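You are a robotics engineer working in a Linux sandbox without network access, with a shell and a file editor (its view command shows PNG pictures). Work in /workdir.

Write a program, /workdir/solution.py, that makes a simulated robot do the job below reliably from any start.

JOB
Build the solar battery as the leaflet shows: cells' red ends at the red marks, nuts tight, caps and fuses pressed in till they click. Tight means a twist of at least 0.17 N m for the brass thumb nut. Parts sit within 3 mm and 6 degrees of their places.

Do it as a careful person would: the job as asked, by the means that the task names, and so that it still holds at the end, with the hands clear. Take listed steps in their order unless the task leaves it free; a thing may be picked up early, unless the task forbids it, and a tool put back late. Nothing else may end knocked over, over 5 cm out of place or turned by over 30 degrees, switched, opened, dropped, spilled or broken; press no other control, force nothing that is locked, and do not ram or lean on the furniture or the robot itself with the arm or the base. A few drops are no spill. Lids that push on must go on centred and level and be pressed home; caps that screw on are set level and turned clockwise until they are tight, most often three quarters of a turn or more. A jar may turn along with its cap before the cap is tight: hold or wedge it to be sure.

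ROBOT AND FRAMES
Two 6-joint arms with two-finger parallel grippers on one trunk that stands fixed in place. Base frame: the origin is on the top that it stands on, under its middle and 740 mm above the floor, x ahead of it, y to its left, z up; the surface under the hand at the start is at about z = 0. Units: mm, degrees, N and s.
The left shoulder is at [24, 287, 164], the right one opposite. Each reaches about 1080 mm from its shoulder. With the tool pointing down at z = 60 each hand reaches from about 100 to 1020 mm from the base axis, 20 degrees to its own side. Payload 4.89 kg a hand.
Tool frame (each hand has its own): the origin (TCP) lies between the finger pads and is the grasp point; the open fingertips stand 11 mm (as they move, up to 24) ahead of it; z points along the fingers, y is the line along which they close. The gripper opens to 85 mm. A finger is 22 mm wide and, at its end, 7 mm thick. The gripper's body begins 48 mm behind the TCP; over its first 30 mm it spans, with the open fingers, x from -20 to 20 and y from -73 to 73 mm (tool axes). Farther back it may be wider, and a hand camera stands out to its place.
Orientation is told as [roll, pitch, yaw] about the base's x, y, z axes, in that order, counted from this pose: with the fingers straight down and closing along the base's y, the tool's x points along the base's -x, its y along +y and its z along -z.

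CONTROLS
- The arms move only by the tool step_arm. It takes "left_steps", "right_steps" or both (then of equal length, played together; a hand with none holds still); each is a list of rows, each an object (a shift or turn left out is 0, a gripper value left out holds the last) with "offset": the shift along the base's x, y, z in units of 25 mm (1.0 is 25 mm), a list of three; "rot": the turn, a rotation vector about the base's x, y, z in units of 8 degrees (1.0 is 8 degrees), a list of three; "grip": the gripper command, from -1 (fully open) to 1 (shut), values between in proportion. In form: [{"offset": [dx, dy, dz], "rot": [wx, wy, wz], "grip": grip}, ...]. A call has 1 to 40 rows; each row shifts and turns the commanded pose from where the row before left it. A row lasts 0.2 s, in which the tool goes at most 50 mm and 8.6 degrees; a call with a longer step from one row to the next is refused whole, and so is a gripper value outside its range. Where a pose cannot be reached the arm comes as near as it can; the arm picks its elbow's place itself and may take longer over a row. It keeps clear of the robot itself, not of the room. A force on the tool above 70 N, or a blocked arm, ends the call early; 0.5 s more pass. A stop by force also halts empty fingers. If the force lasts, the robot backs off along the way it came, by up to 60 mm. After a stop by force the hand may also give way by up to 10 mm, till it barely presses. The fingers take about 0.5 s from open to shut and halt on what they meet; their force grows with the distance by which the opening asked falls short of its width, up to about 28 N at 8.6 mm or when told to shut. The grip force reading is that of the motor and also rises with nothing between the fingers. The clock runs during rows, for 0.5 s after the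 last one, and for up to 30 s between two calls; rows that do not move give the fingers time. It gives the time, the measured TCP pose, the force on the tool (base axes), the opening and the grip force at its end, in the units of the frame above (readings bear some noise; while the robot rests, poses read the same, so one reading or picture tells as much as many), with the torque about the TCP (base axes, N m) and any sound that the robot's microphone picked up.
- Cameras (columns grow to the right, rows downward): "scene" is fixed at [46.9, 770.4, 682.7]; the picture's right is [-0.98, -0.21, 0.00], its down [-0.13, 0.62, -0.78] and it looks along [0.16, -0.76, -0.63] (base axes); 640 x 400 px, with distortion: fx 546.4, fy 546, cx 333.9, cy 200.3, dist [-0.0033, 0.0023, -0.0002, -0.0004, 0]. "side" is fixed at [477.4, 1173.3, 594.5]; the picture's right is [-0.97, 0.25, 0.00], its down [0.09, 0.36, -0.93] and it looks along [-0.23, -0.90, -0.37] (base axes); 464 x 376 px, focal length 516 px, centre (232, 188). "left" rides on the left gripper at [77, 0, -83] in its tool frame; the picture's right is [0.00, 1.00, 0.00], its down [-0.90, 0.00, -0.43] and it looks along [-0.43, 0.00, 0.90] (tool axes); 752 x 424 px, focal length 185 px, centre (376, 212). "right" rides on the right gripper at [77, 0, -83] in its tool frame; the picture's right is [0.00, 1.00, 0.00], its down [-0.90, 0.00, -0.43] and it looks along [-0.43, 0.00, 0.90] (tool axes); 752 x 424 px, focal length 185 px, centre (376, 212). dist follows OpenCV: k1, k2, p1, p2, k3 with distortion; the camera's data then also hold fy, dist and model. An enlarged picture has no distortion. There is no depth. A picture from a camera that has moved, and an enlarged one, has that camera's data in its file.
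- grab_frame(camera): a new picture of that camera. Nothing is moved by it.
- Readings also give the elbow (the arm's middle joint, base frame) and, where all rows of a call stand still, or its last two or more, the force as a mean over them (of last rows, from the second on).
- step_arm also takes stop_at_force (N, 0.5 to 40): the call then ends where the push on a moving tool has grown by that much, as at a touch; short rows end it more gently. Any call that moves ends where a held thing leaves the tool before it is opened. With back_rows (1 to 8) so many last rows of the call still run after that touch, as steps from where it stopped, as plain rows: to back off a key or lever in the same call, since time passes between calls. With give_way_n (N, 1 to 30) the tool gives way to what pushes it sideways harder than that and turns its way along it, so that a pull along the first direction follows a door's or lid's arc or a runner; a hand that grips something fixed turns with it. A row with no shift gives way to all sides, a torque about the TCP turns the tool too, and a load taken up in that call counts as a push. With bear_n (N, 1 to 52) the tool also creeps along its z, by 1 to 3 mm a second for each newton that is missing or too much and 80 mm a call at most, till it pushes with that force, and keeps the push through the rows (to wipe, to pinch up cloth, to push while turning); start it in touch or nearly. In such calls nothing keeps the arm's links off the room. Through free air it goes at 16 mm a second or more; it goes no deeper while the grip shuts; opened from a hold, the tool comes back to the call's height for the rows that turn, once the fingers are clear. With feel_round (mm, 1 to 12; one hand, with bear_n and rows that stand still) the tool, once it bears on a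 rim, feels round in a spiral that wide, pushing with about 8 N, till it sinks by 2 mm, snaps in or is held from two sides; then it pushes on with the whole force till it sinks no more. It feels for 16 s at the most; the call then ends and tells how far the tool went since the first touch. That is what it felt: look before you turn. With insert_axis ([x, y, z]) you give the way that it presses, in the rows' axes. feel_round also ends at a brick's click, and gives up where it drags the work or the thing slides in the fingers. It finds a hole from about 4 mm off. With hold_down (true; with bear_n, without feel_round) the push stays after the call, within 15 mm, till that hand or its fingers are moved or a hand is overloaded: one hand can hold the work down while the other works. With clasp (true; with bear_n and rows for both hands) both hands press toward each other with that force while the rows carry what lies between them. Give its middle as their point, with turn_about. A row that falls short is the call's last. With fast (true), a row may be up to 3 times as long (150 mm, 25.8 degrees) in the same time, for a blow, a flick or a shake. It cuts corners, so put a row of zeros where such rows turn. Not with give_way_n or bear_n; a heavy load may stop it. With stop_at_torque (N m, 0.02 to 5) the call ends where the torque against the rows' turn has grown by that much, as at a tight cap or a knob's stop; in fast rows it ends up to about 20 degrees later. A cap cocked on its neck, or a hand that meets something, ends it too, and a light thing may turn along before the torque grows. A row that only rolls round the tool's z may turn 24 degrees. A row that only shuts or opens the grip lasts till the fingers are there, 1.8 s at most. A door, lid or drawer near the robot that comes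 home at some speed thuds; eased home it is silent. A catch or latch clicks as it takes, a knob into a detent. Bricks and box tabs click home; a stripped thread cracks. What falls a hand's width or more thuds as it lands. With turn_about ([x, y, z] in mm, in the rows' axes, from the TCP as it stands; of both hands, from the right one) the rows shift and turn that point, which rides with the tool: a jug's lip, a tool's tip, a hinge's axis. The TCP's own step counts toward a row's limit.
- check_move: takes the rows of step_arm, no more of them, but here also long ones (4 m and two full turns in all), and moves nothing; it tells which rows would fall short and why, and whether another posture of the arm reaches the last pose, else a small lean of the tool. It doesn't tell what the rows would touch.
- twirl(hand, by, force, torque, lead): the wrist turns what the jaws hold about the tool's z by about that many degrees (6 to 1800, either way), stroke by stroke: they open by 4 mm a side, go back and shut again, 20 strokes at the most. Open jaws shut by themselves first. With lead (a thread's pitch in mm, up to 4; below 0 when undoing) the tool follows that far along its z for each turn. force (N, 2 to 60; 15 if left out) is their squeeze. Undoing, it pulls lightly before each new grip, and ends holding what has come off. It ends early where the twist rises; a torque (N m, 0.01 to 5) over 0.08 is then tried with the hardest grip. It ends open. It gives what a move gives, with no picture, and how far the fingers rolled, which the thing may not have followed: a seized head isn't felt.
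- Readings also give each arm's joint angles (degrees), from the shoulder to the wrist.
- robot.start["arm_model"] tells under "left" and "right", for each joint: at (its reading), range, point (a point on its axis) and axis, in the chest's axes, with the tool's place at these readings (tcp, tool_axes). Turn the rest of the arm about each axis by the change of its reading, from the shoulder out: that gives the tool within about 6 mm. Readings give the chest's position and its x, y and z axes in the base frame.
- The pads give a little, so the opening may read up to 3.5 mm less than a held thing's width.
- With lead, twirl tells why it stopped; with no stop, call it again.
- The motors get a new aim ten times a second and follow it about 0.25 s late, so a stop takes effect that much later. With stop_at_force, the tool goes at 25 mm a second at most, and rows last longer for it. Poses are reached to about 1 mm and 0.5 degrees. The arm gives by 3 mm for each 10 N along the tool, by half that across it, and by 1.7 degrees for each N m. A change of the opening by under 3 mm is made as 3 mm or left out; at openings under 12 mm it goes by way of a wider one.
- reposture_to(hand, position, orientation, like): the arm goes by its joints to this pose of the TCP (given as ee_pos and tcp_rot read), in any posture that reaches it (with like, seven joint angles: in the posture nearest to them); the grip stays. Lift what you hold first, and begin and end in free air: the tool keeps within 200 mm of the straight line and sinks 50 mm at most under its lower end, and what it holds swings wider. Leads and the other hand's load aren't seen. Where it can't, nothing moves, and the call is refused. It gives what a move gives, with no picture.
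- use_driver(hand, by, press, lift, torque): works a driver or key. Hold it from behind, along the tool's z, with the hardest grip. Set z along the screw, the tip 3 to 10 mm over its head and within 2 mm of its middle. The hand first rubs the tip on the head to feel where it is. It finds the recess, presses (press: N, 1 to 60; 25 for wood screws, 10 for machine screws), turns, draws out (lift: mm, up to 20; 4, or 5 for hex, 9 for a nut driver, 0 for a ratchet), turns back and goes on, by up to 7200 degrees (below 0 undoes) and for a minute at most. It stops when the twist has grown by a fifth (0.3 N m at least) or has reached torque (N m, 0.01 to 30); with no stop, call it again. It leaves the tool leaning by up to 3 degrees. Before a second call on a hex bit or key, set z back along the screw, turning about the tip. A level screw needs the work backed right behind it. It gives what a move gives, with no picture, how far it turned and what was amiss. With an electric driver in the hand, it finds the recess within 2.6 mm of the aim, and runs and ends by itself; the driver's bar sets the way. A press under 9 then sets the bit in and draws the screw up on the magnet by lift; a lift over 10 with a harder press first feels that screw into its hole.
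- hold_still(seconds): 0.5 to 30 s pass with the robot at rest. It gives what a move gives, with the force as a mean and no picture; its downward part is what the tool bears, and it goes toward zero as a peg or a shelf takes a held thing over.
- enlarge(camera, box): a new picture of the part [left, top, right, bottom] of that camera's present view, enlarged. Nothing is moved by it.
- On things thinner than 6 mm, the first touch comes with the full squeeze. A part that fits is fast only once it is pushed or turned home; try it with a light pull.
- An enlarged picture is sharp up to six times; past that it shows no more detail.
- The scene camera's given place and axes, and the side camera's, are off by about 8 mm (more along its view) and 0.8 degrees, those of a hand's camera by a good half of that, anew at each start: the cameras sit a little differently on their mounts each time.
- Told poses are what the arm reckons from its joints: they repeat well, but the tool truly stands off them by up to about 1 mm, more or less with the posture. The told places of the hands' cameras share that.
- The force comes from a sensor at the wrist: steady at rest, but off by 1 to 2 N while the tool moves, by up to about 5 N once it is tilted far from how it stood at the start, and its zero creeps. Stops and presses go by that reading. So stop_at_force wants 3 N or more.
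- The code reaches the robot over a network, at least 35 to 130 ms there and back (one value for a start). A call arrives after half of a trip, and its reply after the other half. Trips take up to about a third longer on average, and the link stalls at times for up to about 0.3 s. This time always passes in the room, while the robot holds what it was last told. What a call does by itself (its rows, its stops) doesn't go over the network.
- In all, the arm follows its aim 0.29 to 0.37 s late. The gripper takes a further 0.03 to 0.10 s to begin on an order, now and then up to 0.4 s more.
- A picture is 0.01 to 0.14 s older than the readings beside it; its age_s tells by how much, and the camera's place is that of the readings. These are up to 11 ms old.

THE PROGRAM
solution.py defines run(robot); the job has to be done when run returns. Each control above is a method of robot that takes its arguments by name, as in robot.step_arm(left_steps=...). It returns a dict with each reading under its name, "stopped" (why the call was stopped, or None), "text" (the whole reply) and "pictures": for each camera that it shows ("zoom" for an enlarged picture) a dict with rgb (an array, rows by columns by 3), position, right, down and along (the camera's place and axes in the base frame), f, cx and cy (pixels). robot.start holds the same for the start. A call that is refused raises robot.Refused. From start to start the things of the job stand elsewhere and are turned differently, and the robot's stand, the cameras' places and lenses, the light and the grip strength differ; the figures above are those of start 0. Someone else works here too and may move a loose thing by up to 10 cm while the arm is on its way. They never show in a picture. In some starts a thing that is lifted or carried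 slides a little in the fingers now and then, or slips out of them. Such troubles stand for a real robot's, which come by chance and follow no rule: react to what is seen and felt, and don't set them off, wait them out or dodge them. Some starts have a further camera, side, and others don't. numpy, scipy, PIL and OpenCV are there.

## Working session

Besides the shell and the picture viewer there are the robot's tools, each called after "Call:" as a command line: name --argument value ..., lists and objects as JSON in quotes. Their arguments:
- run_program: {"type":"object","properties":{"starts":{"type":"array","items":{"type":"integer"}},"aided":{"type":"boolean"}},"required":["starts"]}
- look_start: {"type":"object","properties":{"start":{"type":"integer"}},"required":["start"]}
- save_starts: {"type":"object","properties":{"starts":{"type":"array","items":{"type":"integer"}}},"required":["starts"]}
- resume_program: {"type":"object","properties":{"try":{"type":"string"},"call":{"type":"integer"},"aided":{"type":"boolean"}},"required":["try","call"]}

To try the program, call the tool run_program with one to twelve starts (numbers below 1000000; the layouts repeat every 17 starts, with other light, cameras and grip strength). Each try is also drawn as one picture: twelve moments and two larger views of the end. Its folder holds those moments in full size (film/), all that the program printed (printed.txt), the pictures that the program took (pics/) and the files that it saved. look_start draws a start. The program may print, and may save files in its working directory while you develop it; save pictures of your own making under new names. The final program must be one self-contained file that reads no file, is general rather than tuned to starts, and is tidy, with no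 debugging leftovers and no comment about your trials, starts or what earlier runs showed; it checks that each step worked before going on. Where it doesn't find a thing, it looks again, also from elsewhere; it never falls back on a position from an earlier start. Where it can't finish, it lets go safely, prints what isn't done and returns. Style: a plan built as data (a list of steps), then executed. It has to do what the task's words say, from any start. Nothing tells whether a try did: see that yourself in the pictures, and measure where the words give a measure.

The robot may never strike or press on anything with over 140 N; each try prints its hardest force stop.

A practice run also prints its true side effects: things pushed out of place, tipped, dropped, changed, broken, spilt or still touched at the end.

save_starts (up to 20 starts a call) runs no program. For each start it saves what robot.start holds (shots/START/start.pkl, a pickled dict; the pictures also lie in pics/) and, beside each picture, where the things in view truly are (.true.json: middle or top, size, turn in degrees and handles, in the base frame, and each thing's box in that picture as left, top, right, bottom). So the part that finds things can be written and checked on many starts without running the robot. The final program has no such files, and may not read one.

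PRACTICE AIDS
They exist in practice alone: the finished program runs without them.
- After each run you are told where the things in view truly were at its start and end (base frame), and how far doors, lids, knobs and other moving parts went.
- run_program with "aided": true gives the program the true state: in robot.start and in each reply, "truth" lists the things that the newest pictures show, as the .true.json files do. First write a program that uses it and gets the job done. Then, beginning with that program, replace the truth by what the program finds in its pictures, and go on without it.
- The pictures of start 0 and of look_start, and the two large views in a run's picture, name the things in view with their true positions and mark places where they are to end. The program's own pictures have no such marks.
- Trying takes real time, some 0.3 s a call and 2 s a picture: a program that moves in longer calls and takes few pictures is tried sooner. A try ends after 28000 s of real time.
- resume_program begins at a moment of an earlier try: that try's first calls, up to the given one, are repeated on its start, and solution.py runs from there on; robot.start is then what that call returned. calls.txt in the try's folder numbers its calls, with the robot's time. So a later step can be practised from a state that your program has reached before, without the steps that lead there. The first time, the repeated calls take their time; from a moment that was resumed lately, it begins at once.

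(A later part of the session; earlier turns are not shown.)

```bash
cd /workdir; cat dev/src/40_room.py
```

```text
# ---------------------------------------------------------------- room to move

class Relief:
    """The height of things over a patch of the table, also when they are thickened by some margins."""

    def __init__(self, things, low, high, pitch, margins):
        self.low, self.pitch = np.array(low[:2], float), pitch
        self.shape = np.ceil((np.array(high[:2]) - self.low) / pitch).astype(int)
        heights = np.zeros(self.shape, np.float32)
        for thing in things:
            back = inverse(thing.pose)
            for solid in thing.part.solids:
                cells = self.cells(apply(thing.pose, solid.corners))
                (x0, y0), (x1, y1) = cells.min(0), cells.max(0) + 1
                if solid.half[2] > PAINT and x1 - x0 > 1 and y1 - y0 > 1:
                    places = np.moveaxis(np.mgrid[x0:x1, y0:y1, :1][..., 0], 0, -1) * pitch + [*self.low, 500]
                    drop = cast([solid], apply(back, places), np.broadcast_to(-back[:3, 2], places.shape))[0]
                    heights[x0:x1, y0:y1] = np.maximum(heights[x0:x1, y0:y1], 500 - drop)
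        sizes = [2 * round(margin / pitch) + 1 for margin in margins]
        self.levels = [cv2.dilate(heights, cv2.getStructuringElement(cv2.MORPH_ELLIPSE, (size, size))) for size in sizes]

    def cells(self, points):
        return np.clip(np.rint((points[..., :2] - self.low) / self.pitch).astype(int), 0, self.shape - 1)

    def headroom(self, points):
        """For each margin, how far the points lie above the things."""
        cells = self.cells(points)
        flat = cells[..., 0] * self.shape[1] + cells[..., 1]
        return np.array([points[..., 2] - level.ravel()[flat] for level in self.levels])


class Table:
    """What a survey shows besides the parts: where the table is bare, the trays and the leaflet."""
    PITCH = 4

    def __init__(self, views):
        self.grid = np.moveaxis(np.mgrid[0:700:self.PITCH, -1100:1300:self.PITCH, 6:7][..., 0], 0, -1).astype(float)
        self.refresh(views)
        self.leaflet, self.back = [], 560
        behind_trays = self.grid[..., 0] > min([tray.corners[:, 0].max() for tray in self.trays], default=450)
        strips = self.patches(self.seen(views, "paper", (1, 88)) * behind_trays, 1000)
        for patch in sorted(strips, key=lambda strip: strip[:, 0].min())[:1]:
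            self.back, sides = patch[:, 0].min(), (patch[:, 1].min(), patch[:, 1].max())
            sheet = Part("leaflet", [box("any", (300, np.ptp(sides) + 20, 8), 150, 0, -4)])
            self.leaflet = [Thing(sheet, shift(self.back, np.mean(sides)) @ turn(Y, -50))]

    def refresh(self, views):
        """Notes where the table is bare and where the trays stand."""
        self.elbow_room = self.PITCH * cv2.distanceTransform(self.seen(views, "table", (1, 1)), cv2.DIST_L2, 3)
        self.trays = []
        for patch in self.patches(self.seen(views, "wood", (5, 5)), 8000):
            (x, y), (length, width), angle = cv2.minAreaRect(patch.astype(np.float32))
            solids = [box("any", (length, width, 6))]
            solids += [box("any", (5, width + 2, 10.5), side * (length - 3) / 2) for side in (-1, 1)]
            solids += [box("any", (length + 2, 5, 10.5), 0, side * (width - 3) / 2) for side in (-1, 1)]
            if not self.level(x * X + y * Y):
                self.trays.append(Thing(Part("tray", solids), shift(x, y) @ turn(Z, angle)))

    @property
    def fixtures(self):
        return self.trays + self.leaflet

    def seen(self, views, colour, least):
        """Where some view shows the colour, in patches of at least that many cells each way."""
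        mask = np.uint8(np.max([view.likeness_at(self.grid, colour) > 0.5 for view in views], 0))
        mask = cv2.morphologyEx(mask, cv2.MORPH_CLOSE, np.ones((3, 3)))
        return cv2.morphologyEx(mask, cv2.MORPH_OPEN, np.ones(least))

    def patches(self, mask, least_area):
        _, labels, stats, _ = cv2.connectedComponentsWithStats(np.uint8(mask))
        areas = stats[1:, cv2.CC_STAT_AREA] * self.PITCH ** 2
        return [self.grid[labels == index + 1][:, :2] for index in np.argsort(-areas) if areas[index] > least_area]

    def level(self, point):
        """The height of the tray or of the table under a point."""
        return 6 * any(fills(tray, point * [1, 1, 0] + 3 * Z) for tray in self.trays)

    def free_spots(self, thing, others, goal):
        """Places, some way apart, where the thing would have the bare table to itself, each with a cost."""
        spots, room = self.grid[::5, ::5].reshape(-1, 3) * [1, 1, 0], self.elbow_room[::5, ::5].ravel()
        for other in others:
            local = apply(inverse(other.pose), spots + other.centre * Z) - other.part.centre
            apart = norm(np.maximum(abs(local) - np.ptp(other.part.corners, axis=0) / 2, 0))
            room = np.minimum(room, apart - 0.4 * other.corners[:, 2].max())
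        room, away = room - thing.part.radius, norm(spots - thing.centre)
        usable = (spots[:, 0] > 100) & (spots[:, 0] < self.back - 20) & (room > 15) & (away > 50)
        costs = np.maximum(50 - room, 0) / 25 + away / 800 + norm(spots - goal) / 250
        chosen = []
        for index in np.flatnonzero(usable)[np.argsort(costs[usable])]:
            if len(chosen) < 10 and all(norm(spots[index] - place) > 90 for place, _ in chosen):
                chosen.append((spots[index], costs[index]))
        return chosen


class Room:
    """Where the arms may go: clear of themselves, the walls and the fixed cameras. While one works, the other stands aside."""
    STANDS = ((65, 380), (95, 300), (45, 330), (30, 400), (15, 400), (0, 400), (-15, 400))
    UNDER_SHOULDER = ((150, 165, 195, 225), (70, 88, 112, 999))

    def __init__(self, robot, arms):
        self.arms = arms
        self.cameras = np.array([picture["position"] for name, picture in robot.start["pictures"].items()
                                 if name in ("scene", "side")])
        self.sides = (min(arms[1].pose[1, 3] - 470, -520), max(arms[0].pose[1, 3] + 250, 900))
        self.stands = {}
        self.mind([])

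    def mind(self, things):
        """Notes how far each arm may swing outward before its shoulder meets one of the things, and where it can stand aside."""
        points = np.vstack([0 * X] + [edge_points(thing) for thing in things])
        for arm in self.arms:
            out = (points - arm.root)[:, :2] * [1, arm.side]
            out = out[points[:, 2] > np.interp(norm(out), *self.UNDER_SHOULDER)]
            arm.most_swing = 60 + np.degrees(np.arctan2(out[:, 1], out[:, 0])).min(initial=180)
            stands = np.array([shift(*arm.root[:2]) @ turn(Z, arm.side * swing) @ shift(reach, -arm.side * arm.wrist_offset, 270)
                               @ turn(Z, -arm.side * swing / 2) @ TOOL_DOWN for swing, reach in self.STANDS])
            free = arm.posture(stands)[2] & (self.leeway(arm, arm.balls(stands)) >= 5)
            self.stands[arm] = stands[free][:3] if free.any() else stands[-1:]

    def other(self, arm):
        return self.arms[arm is self.arms[0]]

    def leeway(self, arm, balls):
        """For each pose, how far the arm is from coming too near itself or the room."""
        limb, radii = balls[:, LIMB, :3], balls[:, LIMB, 3]
        return np.min([gaps(balls[:, HAND], balls[:, TRUNK]) - 20,
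                       (limb[..., 1] - radii).min(1) - self.sides[0], self.sides[1] - (limb[..., 1] + radii).max(1),
                       730 - (limb[..., 0] + radii).max(1),
                       (norm(limb[..., :2] - [-40, 0]) - radii).min(1) - 35,
                       (norm(limb[:, :, None] - self.cameras).min(2) - radii).min(1) - 70], 0)

    def passing(self, arm, balls):
        """For each stand of the other arm and each pose, how far the arm is from coming too near it."""
        other = self.other(arm)
        return np.array([gaps(balls[:, OUTER], stand) - 28 for stand in other.balls(self.stands[other])])

    def strain(self, arm, tools):
        """A cost for each tool pose: small where the arm is at ease, infinite where it can't or mustn't be."""
        angles, corners, in_reach = arm.posture(tools)
        balls = arm.balls(tools)
        room = np.minimum(self.leeway(arm, balls), self.passing(arm, balls).max(0))
        cost = (np.clip(1 - room / 30, 0, 1) + np.clip(3 - room / 2, 0, 3) + np.clip(abs(angles[:, 3]) - 140, 0, 30) / 60
                + np.clip(norm(corners[:, -1] - arm.root) - 680, 0, 200) / 150)
        for tool, penalty in arm.shunned:
            along = (norm(tools[:, :3, 3] - tool[:3, 3]) < 20) & (angle_between(tools[:, :3, 2], tool[:3, 2]) < 10)
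            cost += np.where(along, np.where(angle_between(tools[:, :3, 0], tool[:3, 0]) < 25, penalty, min(penalty / 5, 2)), 0)
        return np.where(in_reach & (room > 0), cost, np.inf)

    def way(self, arm, start, end):
        """Poses that lead from start to end, if need be by a bow round the arm's own column or away from the wall."""
        direct = arm.path(start, end)
        middle = direct[len(direct) // 2 - 1]
        outward = unit((middle[:3, 3] - arm.root) * [1, 1, 0])
        vias = [shift(*bow * outward) @ middle for bow in (0, -60, 60, -130, 130, -220)]
        ways = np.array([arm.path(start, via, 6) + arm.path(via, end, 6) for via in vias])
        return ways[np.isinf(self.strain(arm, ways.reshape(-1, 4, 4))).reshape(len(ways), -1).sum(1).argmin()]

    def stand_for(self, arm, tools):
        """The stand at which the other arm leaves the most room for these poses."""
        other = self.other(arm)
        room = np.minimum(self.passing(arm, arm.balls(np.array(tools))).min(1), 25)
        return self.stands[other][np.argmax(room + [4 * other.is_at(stand) for stand in self.stands[other]])]


# ---------------------------------------------------------------- choosing grips

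def tip_height(tools, openings):
    """The height of the fingertips' lowest corner at each tool pose."""
    across, closing, along, height = np.moveaxis(tools[..., 2, :], -1, 0)
    return height + fingertip(openings) * along - 11 * abs(across) - (openings / 2 + 7) * abs(closing)


@functools.lru_cache(None)
def grips_of(part):
    """Ways to hold a part: the tool's poses in the part's frame, the widths, and costs for the poorer holds."""
    grips = []
    for number, pinch in enumerate(part.pinches):
        faces, closing = pinch.faces, np.eye(3)[pinch.axis]
        width, area = 2 * faces.half[pinch.axis], 4 * faces.half.prod() / faces.half[pinch.axis]
        face = np.insert(list(itertools.product(np.linspace(-0.95, 0.95, 20), repeat=2)), pinch.axis, 0, 1) * faces.half
        face[:, 1] *= 0.2 if faces.round else 1
        pads = np.array(list(itertools.product(np.linspace(-11, 11, 7), (-width / 2 - 3, width / 2 + 3), (0, -4, -8, -12, -16))))
        turns = [(turn(Z, spin), np.eye(4)) for spin in range(0, 360, 15)] if faces.round else \
            [(np.eye(4), turn(Z, spin)) for spin in (0, 180)]
        pitch = 2 if faces.round or area > 500 else 1
        for slant in range(0, 360, 15):
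            along = apply(turn(closing, slant), -X if pinch.axis == 2 else -Z)
            axes, extent = np.c_[np.cross(closing, along), closing, along], abs(along) @ faces.half
            offsets = np.arange(-10, 11, 2.5 * pitch) if slant % 90 else [0]
            depths = np.arange(4.5, np.clip(2 * extent - 1.9, 7, 17), pitch)
            tips = np.array([(offset, 0, depth - extent) for offset in offsets for depth in depths])
            relative = face @ axes - tips[:, None]
            held = (relative[..., 2] < 0) & (abs(relative[..., 0]) < 11)
            hold = held.mean(1) * area
            costs = (3 * np.maximum(1 - hold / min(0.7 * area, 300), 0) + 0.3 * number + pinch.risk
                     + abs(held @ face @ axes[:, 0]) / np.maximum(held.sum(1), 1) / 8)
            points = faces.centre + (tips[:, None] + pads) @ axes.T
            free = ((part.corners - faces.centre) @ along).min() > tips[:, 2] - 48
            for solid in part.solids:
                free &= (abs(points - solid.centre) > solid.half + 1.5).any(2).all(1)
            for index in np.flatnonzero(free & (hold > min(45, 0.4 * area))):
                tool = pose(faces.centre + axes @ (tips[index] - fingertip(width) * Z), axes)
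                grips += [(before @ tool @ after, width, costs[index]) for before, after in turns]
    return tuple(np.array(each) for each in zip(*grips))


def edge_points(thing):
    return apply(thing.pose, np.vstack([solid_edges(solid, 999 * X, 2)[0] for solid in thing.part.solids]))


@functools.lru_cache(None)
def hand_points(opening):
    solids = gripper(opening).solids
    return np.vstack([solid_edges(solid, 999 * X, 5)[0] for solid in solids] + [gripper(opening).corners])


def pokes(point, opening, slants):
    """Tool poses with the fingertips at a point; at a slant, it is their lower edge that is there."""
    return np.array([shift(*point) @ turn(Z, yaw) @ turn(Y, slant) @ TOOL_DOWN @ shift(11 * np.sign(slant), 0, -fingertip(opening))
                     for slant in slants for yaw in range(0, 360, 15)])


def spokes(tool, lengths):
    """No shift, and level shifts of these lengths in eight directions about the tool."""
    closing = unit(tool[:3, 1] * [1, 1, 0])
    return [0 * X] + [length * apply(turn(Z, heading), closing) for length in lengths for heading in range(0, 360, 45)]


def leans(tools):
    return angle_between(tools[..., :3, 2], -Z)


@dataclass
class Carry:
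    """How a thing is taken and where it goes.

    grip: the tool's pose in the thing's frame. staged: it goes to the table.
    """
    cost: float
    arm: Arm
    grip: np.ndarray
    width: float
    opening: float
    target: np.ndarray = None
    staged: bool = False

    @property
    def holds(self):
        return self.arm.width > self.width - 5


class Surroundings:
    """The things that a hand has to keep clear of, and what it costs to be among them."""
    STEEPEST = 62
    RELEASE = 5
    CLEARANCE = 18

    def __init__(self, room, things):
        self.room, self.things = room, things
        self.coarse = Relief(things, (-100, -1200), (900, 1400), 6, (45,))
        self.top = 22 + max([100] + [thing.corners[:, 2].max() for thing in things if thing.part.name != "leaflet"])

    def close_up(self, point):
        return Relief(self.things, point - 260, point + 260, 1, (1.4, 3, 7))

    def lifted(self, tools, load=None):
        """The tool poses raised, if need be, until the hand and its load (points in the tool's frame) clear everything."""
        points = apply_each(tools, np.vstack([gripper(30).corners] + ([] if load is None else [load])))
        tools = tools.copy()
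        tools[:, 2, 3] += np.maximum(np.maximum(self.top - points[..., 2], 10 - self.coarse.headroom(points)[0]).max(1), 0)
        return tools

    def low_way(self, arm, end, floor, back):
        """Poses that take the arm's load to the pose end, or just above it, so that it has little way to fall.

        The load keeps close above the things under it, but no lower than floor. It goes round the high ones,
        by a shift at each end of the way and a bow between, and stays in front of x = back.
        """
        relief = Relief(self.things, (-100, -1200), (900, 1400), 4, (12,))
        direct = np.array([arm.aim] * 8 + arm.path(arm.aim, end, 22) + [end] * 8)
        held = apply_each(direct, arm.load)
        points = np.hstack([held, apply_each(direct, hand_points(round(arm.width))[::3])])
        bottoms, index = held[..., 2].min(1), np.arange(len(direct))[:, None]
        leaving, arriving = np.interp(index, (0, 7, 29), (0, 1, 0)), np.interp(index, (7, 29, 37), (0, 1, 0))
        sideways = unit(np.cross(Z, end[:3, 3] - arm.aim[:3, 3]))
        options = []
        for out, into, bow in itertools.product(spokes(arm.aim, (110, 200)), spokes(end, (100, 150)), (0, -300, 300)):
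            shifts = leaving * out + arriving * into + leaving * arriving * bow * sideways
            needed = maximum_filter1d(bottoms + self.CLEARANCE - relief.headroom(points + shifts[:, None])[0].min(1), 3)
            shifts[:, 2] = np.maximum(needed, max(floor, bottoms.min())) - bottoms
            shifts[[0, -1], 2] = np.maximum(shifts[[0, -1], 2], 0)
            risks = 0.5 + (np.maximum(needed, floor) / 35) ** 2 + 15 * (held[..., 0].max(1) + shifts[:, 0] > back)
            options.append((risks @ norm(np.diff(direct[:, :3, 3] + shifts, axis=0, prepend=direct[:1, :3, 3])), shifts))
        allowed, best = min(self.room.strain(arm, direct[[0, -1]]).max(), 2) + 0.7, (np.inf, None)
        for risk, shifts in sorted(options, key=lambda option: option[0]):
            if risk < best[0]:
                way = direct.copy()
                way[:, :3, 3] += shifts
                way[:, 2, 3] += maximum_filter1d(np.maximum(-self.wrist_room(arm, way), 0), 3)
                excess = np.clip(self.room.strain(arm, way) - allowed, 0, 20).sum()
                best = min(best, (risk + 1000 * excess, way), key=lambda option: option[0])
        return best[1]

    def wrist_room(self, arm, tools):
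        wrist = arm.balls(tools)[:, WRIST]
        return (self.coarse.headroom(wrist)[0] - wrist[..., 3]).min(1)

    def arm_cost(self, arm, tools, load=None):
        cost = np.maximum(self.room.strain(arm, tools), self.room.strain(arm, self.lifted(tools, load)))
        cost += np.interp(leans(tools), (0, 45, 60), (0, 1.8, 4))
        return np.where((self.wrist_room(arm, tools) > 0) & (leans(tools) < self.STEEPEST), cost, np.inf)

    @staticmethod
    def hand_cost(relief, tools, openings):
        points = np.vstack([hand_points(round(opening)) for opening in openings])
        touches = np.hstack([relief.headroom(apply_each(some, points)).min(-1) < 1
                             for some in np.array_split(tools, 1 + len(tools) // 100)])
        return np.where(touches[0], np.inf, 0.9 * touches[1] + 0.4 * touches[2])

    def takes(self, thing, arms, grips, widths, costs):
        """Ways to take the thing with these grips, the cheapest first."""
        tools, floor = thing.pose @ grips, np.clip(thing.corners[:, 2].min(), 0, 6)
        usable = np.flatnonzero((leans(tools) < self.STEEPEST) & (abs(tools[:, 2, 1]) < 0.35)
                                & (tip_height(tools, widths) > floor + 1) & (widths < 80))
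        relief = self.close_up(thing.centre)
        found = []
        for width in set(widths[usable]):
            some = usable[widths[usable] == width]
            by_arm = [self.arm_cost(arm, tools[some]) + costs[some] + 0.1 * abs(tools[some, 2, 1]) * 57 for arm in arms]
            worth_it = np.argsort(np.min(by_arm, 0))[:min(600, np.isfinite(np.min(by_arm, 0)).sum())]
            if not len(worth_it):
                continue
            openings = [min(width + extra, 85) for extra in (16, 8)]
            by_opening = np.array([self.hand_cost(relief, tools[some[worth_it]], (width, opening)) + extra_cost
                                   for opening, extra_cost in zip(openings, (0, 0.5))])
            for arm, arm_costs in zip(arms, by_arm):
                found += [Carry(cost, arm, grips[index], width, openings[choice]) for cost, index, choice
                          in zip(arm_costs[worth_it] + by_opening.min(0), some[worth_it], by_opening.argmin(0))
                          if np.isfinite(cost)]
        return sorted(found, key=lambda carry: carry.cost)

    def with_target(self, part, carry, targets, relief, extra=0.0):
        """The carry with the cheapest of the targets."""
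        tools = targets @ carry.grip
        costs = self.arm_cost(carry.arm, tools, apply(inverse(carry.grip), part.corners)) + extra
        costs = costs + abs(carry.arm.posture(tools)[0][:, 3]) / 900
        near = np.argsort(costs)[:24]
        costs = costs[near] + self.hand_cost(relief, tools[near], (carry.width + self.RELEASE,))
        return dataclasses.replace(carry, cost=carry.cost + costs.min(), target=targets[near[costs.argmin()]])

    def to_seat(self, thing, seat, arms):
        """The cheapest way to carry the thing straight to its seat, or None."""
        targets, relief = seat @ turns_of(thing.part), self.close_up(seat[:3, 3])
        grips, widths, costs = grips_of(thing.part)
        suit = (leans(grips) < self.STEEPEST) & (abs(grips[:, 2, 1]) < 0.1) & (tip_height(grips, widths) > 1)
        takes = self.takes(thing, arms, grips[suit], widths[suit], costs[suit])
        best = None
        for arm in arms:
            for carry in [each for each in takes if each.arm is arm][:40]:
                if best is None or carry.cost < best.cost - 0.15:
                    carry = self.with_target(thing.part, carry, targets, relief)
                    best = carry if carry.cost < (best.cost if best else np.inf) else best
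        return best

    def to_open(self, thing):
        """How to drag a thing by its top to where it can be gripped: the arm, its pose on the thing and the shift; or None."""
        relief, outline = self.close_up(thing.centre), edge_points(thing)
        clearance = cv2.distanceTransform(np.uint8(relief.levels[0] < max(outline[:, 2].min(), 0) + 3), cv2.DIST_L2, 3)
        ends = []
        for heading in range(0, 360, 15):
            track = np.outer(np.arange(0, 151, 5), apply(turn(Z, heading), X))
            room = clearance[tuple(np.moveaxis(relief.cells(outline + track[:, None]), -1, 0))]
            free = np.logical_and.accumulate(np.diff((room == 0).sum(1), prepend=len(outline)) <= 0)
            ends += [(min(room[index].min(), 30) - index / 2, track[index]) for index in np.flatnonzero(free)[4:]]
        moves = []
        for _, move in sorted(ends, key=lambda end: -end[0]):
            if len(moves) < 8 and all(norm(move - other) > 25 for other in moves):
                moves.append(move)
        top = apply(thing.pose, thing.part.pinches[0].faces.centre) * [1, 1, 0] + outline[:, 2].max() * Z
        tools = pokes(top, 0, (0, -15, 15, -30, 30, -45, 45))
        options = [(np.inf, None)]
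        for move in moves:
            onward = self.takes(Thing(thing.part, shift(*move) @ thing.pose), self.room.arms, *grips_of(thing.part))
            hand = np.max([self.hand_cost(relief, shift(*share * move) @ tools, (0,)) for share in (0, 0.3, 0.65, 1)], 0)
            extra = (onward[0].cost if onward else 15) + norm(move) / 100
            for arm in self.room.arms:
                costs = hand + np.maximum(self.arm_cost(arm, tools), self.arm_cost(arm, shift(*move) @ tools))
                options.append((costs.min() + extra, (arm, tools[costs.argmin()], move)))
        return min(options, key=lambda option: option[0])[1]

    def awkwardness(self, frames):
        """For poses of a thing on the table, what it would cost to take it from the side of its top."""
        top = frames[0, :3, 2] * [1, 1, 0]
        lean = shift(z=25) @ turn(np.cross(Z, top), 45) @ turn(Z, np.degrees(np.arctan2(top[1], top[0])))
        tools = frames @ pose(rotation=frames[0, :3, :3].T) @ lean
        return np.min([self.arm_cost(arm, tools @ turn(Z, spin) @ TOOL_DOWN)
                       for arm in self.room.arms for spin in (0, 180)], 0).clip(0, 8)

    def to_table(self, thing, rest, spots):
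        """Ways to take the thing and set it down in that pose on one of the spots, the cheapest first."""
        rests = rest @ turns_of(thing.part)

        def rest_for(grips, widths):
            """The pose that suits each grip, raised if the fingertips would else be in the table."""
            frames = rests[np.argmin(grips[:, :3, 2] @ rests[:, 2, :3].T + 2 * abs(grips[:, :3, 1] @ rests[:, 2, :3].T), -1)]
            drops = np.maximum(1.5 - tip_height(frames @ grips, widths), 0)
            frames[:, 2, 3] += drops
            return frames, drops

        grips, widths, costs = grips_of(thing.part)
        frames, drops = rest_for(grips, widths)
        suit = (leans(frames @ grips) < self.STEEPEST) & (abs((frames @ grips)[:, 2, 1]) < 0.35) & (drops < 6)
        takes = self.takes(thing, self.room.arms, grips[suit], widths[suit], (costs + drops / 3)[suit])
        takes = [carry for arm in self.room.arms for carry in [each for each in takes if each.arm is arm][:2]]
        carries = []
        for place, extra in spots if takes else ():
            relief = Relief(self.things, place - 200, place + 200, 3, (3, 6, 12))
            places = np.array([shift(*place) @ turn(Z, spin) for spin in range(0, 360, 30)])
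            extra = extra + self.awkwardness(places @ rest) / 2
            carries.append(min((self.with_target(thing.part, carry, places @ rest_for(carry.grip[None], carry.width)[0], relief, extra)
                                for carry in takes), key=lambda carry: carry.cost))
        return sorted((dataclasses.replace(carry, staged=True) for carry in carries if np.isfinite(carry.cost)),
                      key=lambda carry: carry.cost)
```

```bash
cd /workdir/dev; cat trace.py; cat mk.sh; cat tr.py; cat dv.py; cat cases.py; cat t50.py; cat t54.py; cat ed.py
```

```text
# ================================================================ dev tracer (not part of the final program)
import pickle, time, traceback, os
_T = {'views': [], 'events': [], 'calls': 0, 't0': time.time(), 'job': None}
_log = open('trace.txt', 'w')
def P(*a, out=False):
    line = ' '.join(np.array2string(np.round(x, 1), separator=',', suppress_small=True).replace(' ', '') if isinstance(x, np.ndarray) else f'{x:.2f}' if isinstance(x, (float, np.floating)) else str(x) for x in a)
    _log.write(f"[c{_T['calls']} v{len(_T['views'])}] {line}\n"); _log.flush()
    if out: print(f"[c{_T['calls']}] " + line)
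def D(t): return f"{t.part.name}({t.centre[0]:.1f},{t.centre[1]:.1f},{t.centre[2]:.1f} t{t.tilt:.0f} y{np.degrees(np.arctan2(t.pose[1,0],t.pose[0,0])):.0f} q{t.support:.2f})"
def _world():
    j = _T['job']
    return dict(base=j.base and j.base.pose, mounted=[(s.label, t.part.name, t.pose) for s, t in j.mounted.items()], loose=[(t.part.name, t.pose, t.support) for t in j.loose],
                mounts={a.name: a.mount for a in j.arms}, colours={a.name: a.table_colour for a in j.arms}, shunned={a.name: list(a.shunned) for a in j.arms},
                fixtures=[(t.part.name, [(s.colour, s.centre, s.half) for s in t.part.solids], t.pose) for t in j.table.fixtures] if j.table else [], sides=j.room.sides, span=j.span,
                calls=_T['calls'], nviews=len(_T['views']))
def _dump(): pickle.dump({k: _T[k] for k in ('views', 'events')}, open('trace.pkl', 'wb'))
def _wrap(cls, name, after=None, before=None):
    f = getattr(cls, name)
    def g(self, *a, **k):
        if before: before(self, *a, **k)
        t = time.process_time()
        try: r = f(self, *a, **k)
        except Trouble as e:
            P('  !', name, e); raise
        except Exception:
            if name == 'attempt': P('EXC', traceback.format_exc()[-1200:], out=True)
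            raise
        finally:
            if cls is not Arm: _T['events'].append((name, _world()))
        if after: after(self, r, time.process_time() - t, *a, **k)
        return r
    setattr(cls, name, g)
_view_init = View.__init__
def _vi(self, arm, picture):
    _view_init(self, arm, picture); _T['calls'] += 1
    _T['views'].append(dict(call=_T['calls'], hand=arm.name, tool=self.tool, width=arm.width, f=picture['f'], cx=picture['cx'], cy=picture['cy'], world=_world(), by=traceback.extract_stack()[-3].name,
                            told=inverse(arm.pose) @ camera_frame(picture)))
View.__init__ = _vi
def _called(arm, r, t, control, **k):
    _T['calls'] += 1; r = arm.reply; n = arm.name
    extra = [l.replace('the force on the tool changed by as much as was asked', 'FORCE')[:170] for l in r['text'].split('\n') if not l.startswith(('left_', 'right_', 'chest', 'clock', 'left joints', 'right joints'))]
    opts = {a: b for a, b in k.items() if not a.endswith('steps') and a not in ('insert_axis', 'hand')}
    P('    ', n[0], control[:5], len(k.get(n + '_steps', [])), opts or '', np.array(r[n + '_ee_pos']), np.array(r[n + '_tcp_rot']), 'F', np.array(r[n + '_ft_force']), 'w', r[n + '_gripper_width'], *extra)
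_wrap(Arm, 'call', _called)
_wrap(Arm, 'reaches', lambda a, r, t, tools: (_T.update(calls=_T['calls'] + 1), r or P('  refused', a.name, tools[-1][:3, 3], a.robot.check_move(**{a.name + '_steps': a.rows(tools, 4000, 360)})['text'][:200], _T.update(calls=_T['calls'] + 1))))
_wrap(Job, 'survey', lambda j, r, t: P('survey', f'cpu{t:.0f}', D(j.base), 'back', j.table.back, len(j.table.fixtures), '\n   ' + '\n   '.join(D(x) for x in j.loose)))
_wrap(Job, 'calibrate', lambda j, r, t, a: P('calibrate', a.name, a.calibrated, step_between([v for v in _T['views'] if v['hand'] == a.name][0]['told'], a.mount) * 1, D(j.base)))
_wrap(Job, 'attempt', lambda j, r, t, s: (P('attempt done', r, f'cpu{t:.0f}'), _dump()), lambda j, s: (P('==', s.label), _dump()))
_wrap(Job, 'inspect', lambda j, r, t, th, *a: P('  inspect', D(th), '->', D(r), f'cpu{t:.1f}'))
_wrap(Job, 'choose', lambda j, r, t, s, th: P('  choose None') if r is None else P('  choose', r.arm.name, 'cost', r.cost, 'staged' * r.staged, 'lean', float(leans(th.pose @ r.grip)), float(leans(r.target @ r.grip)), 'open', r.opening, 'to', r.target[:3, 3], f'cpu{t:.1f}'))
_wrap(Job, 'pick', lambda j, r, t, th, c: P('  picked', D(th), 'w', c.arm.width))
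def _pre_line(j, s, th, c): _T['grip'], _T['base'] = c.grip, j.base.pose
_wrap(Job, 'line_up', lambda j, r, t, s, th, c: P('  line_up base', step_between(_T['base'], j.base.pose), j.base.support, 'inhand', step_between(inverse(_T['grip']), inverse(c.grip)), th.support, 'tool', r[:3, 3]), _pre_line)
_wrap(Job, 'check', lambda j, r, t, s, th, a=None: P('  check', r, th.support, 'base', step_between(_T['base'], j.base.pose), j.base.support), lambda j, *a: _T.update(base=j.base.pose))
_wrap(Job, 'drag', lambda j, r, t, th: P('  drag', r, D(th), f'cpu{t:.1f}'))
_wrap(Job, 'seek', lambda j, r, t, s, th: P('  seek done', len(j.loose)), lambda j, s, th: P('  seek', D(th)))
_rng = None
_carry_to, _move = Job.carry_to, Arm.follow
def _ct(j, target):
    global _rng
    if 'DEV_DROP' in globals() and not _T.get('recovering'):
        _rng = _rng or np.random.default_rng(int(abs(j.base.pose[0, 3]) * 1e4))
        key = (len(j.mounted), 'n')
        if _T.get(key, 0) < 2 and _rng.random() < DEV_DROP: _T['drop'] = True; _T[key] = _T.get(key, 0) + 1
    try: return _carry_to(j, target)
    finally: _T['drop'] = False
def _mv(arm, tools, pace=45, **k):
    if _T.get('drop') and pace == 30 and _T['job'].held and _T['job'].held[1].arm is arm:
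        _T['drop'] = False
        rows = arm.rows(tools, 30, 8.2); left = np.cumsum([25 * norm(np.array(r['offset'])) for r in rows][::-1])[::-1]
        at = left[0] * _rng.random() if _rng.random() < 0.7 else min(left[0], 170) * _rng.random()
        cut = int(np.clip((left > at).sum(), 1, len(rows) - 1)); rows = rows[:cut + 2]
        rows[cut - 1]['grip'] = grip_command(arm.width + 12)
        P('  INJECT', at, left[0])
        for i in range(0, len(rows), 40): arm.step(rows[i:i + 40], stop_at_force=30)
        arm.aim, arm.landings = arm.pose, 1
        arm.grip(0)
        raise Trouble('what was held has slipped out')
    return _move(arm, tools, pace, **k)
Job.carry_to, Arm.follow = _ct, _mv
_recover, _install = Job.put_back, Job.install
def _rec(j):
    _T['recovering'] = True
    try: return _recover(j)
    finally: _T['recovering'] = False
def _ins(j, s):
    r = _install(j, s)
    if not r and 'DEV_DROP' in globals(): P('FAILED', s.label, out=True); j.put_back(); return s.part is not CELL
    return r
Job.put_back, Job.install = _rec, _ins
_run, _init = run, Job.__init__
def _ji(self, robot): _T['job'] = self; _init(self, robot)
Job.__init__ = _ji
def run(robot):
    if 'DEV_STEPS' in globals(): PLAN[:] = [PLAN[i] for i in DEV_STEPS]
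    try: _run(robot)
    except BaseException:
        P(traceback.format_exc()[-1500:], out=True)
    finally:
        _dump(); import resource
        P('real', round(time.time() - _T['t0']), 'cpu', round(time.process_time()), 'MB', resource.getrusage(resource.RUSAGE_SELF).ru_maxrss // 1024, 'robot', max(a.reply['clock'] for a in _T['job'].arms), out=True)
#!/bin/sh
# mk.sh [steps] [drop probability]: dev build with tracer
cd /workdir; cat dev/src/*.py dev/trace.py > solution.py; [ -n "$1" ] && echo "DEV_STEPS=$1" >> solution.py; [ -n "$2" ] && echo "DEV_DROP=$2" >> solution.py; python3 -m py_compile solution.py
"""load traces: R=Run('014_start0'); R.view(i); R.world(i) -> assembly, loose"""
from dv import *
PARTS={p.name:p for p in sum(FAMILIES,(BASE,))}
class FakeRobot: pass
class OffArm(Arm): pose=None; width=85
def off_arm(h,start):
    r=FakeRobot(); r.start=pickle.load(open(f'/workdir/shots/{start%17}/start.pkl','rb')); a=Arm(r,h); p=a.pose; a.__class__=OffArm; a.pose=p; return a
class Run:
    def __init__(s,name):
        s.dir='/workdir/runs/'+name; d=pickle.load(open(s.dir+'/trace.pkl','rb')); s.V,s.E=d['views'],d['events']
        s.files=sorted(glob.glob(s.dir+'/pics/*_zoom.png'),key=lambda f:int(f.split('/')[-1].split('_')[0]))[-len(s.V):]
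        w=s.E[-1][1]; s.arms={}
        for h in('left','right'): a=s.arms[h]=off_arm(h,int(name.split('start')[1].split('_')[0])); a.mount=w['mounts'][h]; a.table_colour=w['colours'][h]
    def view(s,i):
        d=s.V[i]; a=s.arms[d['hand']]; a.pose=d['tool']; a.width=d['width']
        v=View(a,dict(rgb=np.ascontiguousarray(cv2.imread(s.files[i])[...,::-1]),f=d['f'],cx=d['cx'],cy=d['cy'])); v.by=d['by']; return v
    def things(s,w):
        A=([Thing(BASE,w['base'])] if w['base'] is not None else [])+[Thing(PARTS[n],p) for _,n,p in w['mounted']]
        return A,[Thing(PARTS[n],p,q) for n,p,q in w['loose']]
    def before(s,i): return s.things(s.V[i]['world'])
    def after(s,i):
        return s.things(next((w for n,w in s.E if w['nviews']>i),s.E[-1][1]))
def show(R,idx,cols=2,k=1,over=True,out='/workdir/view/m.png',scale=1):
    ims=[]
    for i in idx:
        v=R.view(i); A,L=R.after(i); ims.append(draw(v,A+L if over else [],k))
    mont(ims,cols,out,scale,[f'{i} {R.V[i]["by"]} {R.V[i]["hand"]}' for i in idx])
def off_job(R,w):
    """a Job as it stood in the world w of a trace"""
    r=FakeRobot(); r.start=pickle.load(open(f'/workdir/shots/{int(R.dir.split("start")[-1].split("_")[0])%17}/start.pkl','rb')); j=Job(r)
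    for a in j.arms: a.mount=w['mounts'][a.name]; a.table_colour=w['colours'][a.name]
    A,j.loose=R.things(w); j.base=A[0]; j.mounted={next(s for s in PLAN if s.label==l):t for (l,_,_),t in zip(w['mounted'],A[1:])}
    V=[]
    for i,v in enumerate(R.V):
        if v['by']!='sweep': break
        V.append(R.view(i))
    j.table=Table(V); j.room.sides=w['sides']; j.room.mind(A); return j
if __name__=='__main__':
    a=sys.argv; show(Run(a[1]),[int(i) for i in a[2].split(',')],int(a[3]),1,len(a)<6,scale=float(a[4]) if len(a)>4 else 1)
"""offline helpers: load logs as Views, overlays"""
import pickle,sys,glob,time,numpy as np,cv2
sys.path.insert(0,'/workdir/dev')
from mont import mont,gam
for f in sorted(glob.glob('/workdir/dev/src/*.py')): exec(compile(open(f).read(),f,'exec'))
class FakeArm: pass
def load(path):
    L=pickle.load(open(path,'rb')); arms={}; V=[]
    for z in L:
        h=z['hand']; r=z['read']; T=pose(r[h+'_ee_pos'],Rotation.from_euler('xyz',r[h+'_tcp_rot'],degrees=True).as_matrix())@TOOL_DOWN
        if h not in arms: a=arms[h]=FakeArm(); a.name=h; a.mount=inverse(T)@camera_frame(z); a.table_colour=np.float32([90,95,90])
        a=arms[h]; a.pose=T; a.width=r[h+'_gripper_width']; v=View(a,z); v.tag=z.get('tag'); v.truth=z.get('truth') or []; V.append(v)
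    for h,a in arms.items(): a.table_colour=table_colour([v.rgb for v in V if v.arm is a])
    return V,arms
def draw(v,things,k=1,crop=None,others=None,group=False):
    im=gam(v.rgb); pts=[]
    for t in ([things] if group else [[t] for t in things]):
        o=Outline(v,t,[x for x in (others or things) if x not in t])
        if len(o.points): pts+=[(u,w) for u,w in zip(v.project(apply(t[0].pose,o.points)),o.weights)]
    off=np.zeros(2)
    if crop is not None:
        c,r=crop; c=np.clip(v.project(c).astype(int),r,v.size-r); off=c-r; im=im[c[1]-r:c[1]+r,c[0]-r:c[0]+r]
    im=np.ascontiguousarray(cv2.resize(im,None,fx=k,fy=k,interpolation=cv2.INTER_CUBIC))
    for u,w in pts:
        u=(u-off+.5)*k-.5
        if abs(u).max()<3000: cv2.circle(im,(int(u[0]*16),int(u[1]*16)),14,(0,255,0) if w==1 else (255,255,0),-1,cv2.LINE_AA,4)
    return im
NAMES={'battery base':BASE,'blue battery cell':CELL,'red busbar':RED_BUSBAR,'orange busbar':ORANGE_BUSBAR,'black busbar':BLACK_BUSBAR,'white clamp bar':BAR,'clear terminal guard':GUARD,'brass thumb nut':NUT,'red post cap':RED_CAP,'black post cap':BLACK_CAP,'green fuse':GREEN_FUSE,'yellow fuse':YELLOW_FUSE}
def truth_things(items):
    d={(t['name'],tuple(np.round(np.array(t['centre'])/8))):t for t in items if t['name'] in NAMES}
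    return [Thing(NAMES[t['name']],shift(*t['centre'])@turn(Z,t['yaw'])@shift(*-NAMES[t['name']].centre)) for t in d.values()]
D=lambda t:f"{t.part.name}({t.centre[0]:.1f},{t.centre[1]:.1f},{t.centre[2]:.1f} t{t.tilt:.0f} y{np.degrees(np.arctan2(t.pose[1,0],t.pose[0,0])):.0f} q{t.support:.2f} w{t.weight:.0f})"
def drawq(v,group,others,k=1,reach=1):
    """edge points coloured by how well they are borne out (green good, red bad), with the found edge"""
    im=np.ascontiguousarray(cv2.resize(gam(v.rgb),None,fx=k,fy=k,interpolation=cv2.INTER_CUBIC)); o=Outline(v,group,others)
    if len(o.points):
        o.measure(group[0].pose,reach); m,p,_=o.misses(group[0].pose); near=np.exp(-0.5*(m/np.hypot(0.6,0.8/v.scale(p)))**2)
        for u,f,w,a,b,c in zip(v.project(p),o.found,o.weights,near,o.strength,o.agreement):
            col=(0,255,0) if a*b*(.3+.7*c)>.6 else (255,0,0) if b<.6 else (0,0,255) if a<.7 else (0,255,255)
            u,f=(u+.5)*k-.5,(f+.5)*k-.5; cv2.line(im,tuple(np.int32(u*16)),tuple(np.int32(f*16)),col,1,cv2.LINE_AA,4); cv2.circle(im,tuple(np.int32(u*16)),30 if w==1 else 14,col,-1,cv2.LINE_AA,4)
    return im
"""seek cases from traces: (run, first view, end view, part, pose at loss)"""
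from tr import *
import re
def cases(globs):
    out=[]
    for d in sorted(sum([glob.glob('/workdir/runs/'+g) for g in globs],[])):
        L=open(d+'/trace.txt').read().split('\n'); cur=None
        for l in L:
            m=re.match(r'\[c\d+ v(\d+)\]   seek (?!done)(.*?)\((.*?) t',l)
            if m: cur=[d.split('/')[-1],int(m[1]),None,m[2],np.array(eval(m[3])),None]
            q=re.search(r'inspect .*-> .*\((.*?) t(\d+) y(-?\d+) q([\d.]+)\)',l)
            if q and cur: cur[5]=(np.array(eval(q[1])),int(q[2]),float(q[4]))
            m=re.match(r'\[c\d+ v(\d+)\]   seek done',l)
            if m and cur: cur[2]=int(m[1]); out.append(cur); cur=None
    if any('7' in g for g in globs): out.append(['027_start159',112,114,'thumb nut',np.array([274,-107,99.]),None])
    return out
if __name__=='__main__':
    C=cases(sys.argv[1:]); print(len(C), sum(c[5] is None for c in C))
    for p in PARTS.values(): print(p.name,{c:len(v[0]) for c,v in skin(p).items()},round(p.radius))
"""hunt benchmark: t50.py which(miss|hit|all) GLOB... -> pickles results"""
from cases import *
import os,dv; dv.SEED=int(os.environ.get('SEED',0))
from multiprocessing import Pool
def one(c):
    run,i0,i1,name,at,found=c; R=Run(run); V=[R.view(i) for i in range(i0,i1)]; A,L=R.before(i0); part=PARTS[name]
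    L=[t for t in L if not (t.part is part and norm((t.centre-at)[:2])<25)]
    for v in V: v.rgb
    w=R.V[i0]['world']; F=[Thing(Part(n,[Solid(*x) for x in so]),p) for n,so,p in w['fixtures']]
    t0=time.process_time(); T=Hunt(part,V,A+L+F,at,150).finds(); T=[x for x in T if not any(overlap(x,o) for o in A[1:]+L if o.part is part)]; t=max(T,key=standing,default=None); dbg=[(x,0) for x in T]
    for x in T: x.m=x.sh=standing(x)
    return c,(None if t is None else (t.pose,t.support,t.weight,t.m,t.sh)),time.process_time()-t0,[(x.pose,x.support,x.weight,x.m,x.sh,m0) for x,m0 in dbg]
if __name__=='__main__':
    C=[c for c in cases(sys.argv[2:]) if sys.argv[1]=='all' or sys.argv[1] in c[3] or sys.argv[1]=='miss' and c[5] is None]
    import os
    if os.environ.get('K'): K=[int(k) for k in os.environ['K'].split()]; C=[C[k] for k in K]
    with Pool(2) as p: res=p.map(one,C,1)
    pickle.dump(res,open('t50.pkl','wb'))
    for k,(c,r,t,dbg) in enumerate(res):
        th=r and Thing(PARTS[c[3]],*r[:3])
        print(K[k] if os.environ.get('K') else k,c[0],c[1],c[2]-c[1],r and D(th)+f' m{r[3]:.0f} sh{r[4]:.2f}',f'{t:.0f}s','' if c[5] is None or not r else f'was d{norm(c[5][0]-th.centre):.0f} t{c[5][1]} q{c[5][2]}')
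from cases import *
import dv; dv.SEED=0
c=cases(['02[4-7]_*'])[int(sys.argv[1])]; run,i0,i1,name,at,found=c; R=Run(run); V=[R.view(i) for i in range(i0,i1)]; A,L=R.before(i0); part=PARTS[name]
L=[t for t in L if not (t.part is part and norm((t.centre-at)[:2])<25)]
print([D(t) for t in L if t.part is part],D(A[0]))
H=Hunt(part,V,A+L,at,150); print(H.places[part.spots[0][0]][:300:30].round())
best=[]
for up in part.rests:
    for askew in (0,1):
        P=H.best_poses(up,askew)
        for p in P[:2]: t=H.fitted(p,askew); best.append(t); print(up,askew,D(Thing(part,p)),colour_merit(part,p[None],H.remainders)[0].round(),D(t))
t=max(best,key=standing); mont([draw(v,[t]+A,1) for v in V],3,'/workdir/view/m.png',.7,['']*len(V))
def sub(f,a,b,n=1):
    f='/workdir/dev/src/'+f if '/' not in f else f
    s=open(f).read(); assert s.count(a)>=1,(f,a); assert n==0 or s.count(a)==1,('many',a); open(f,'w').write(s.replace(a,b))
```

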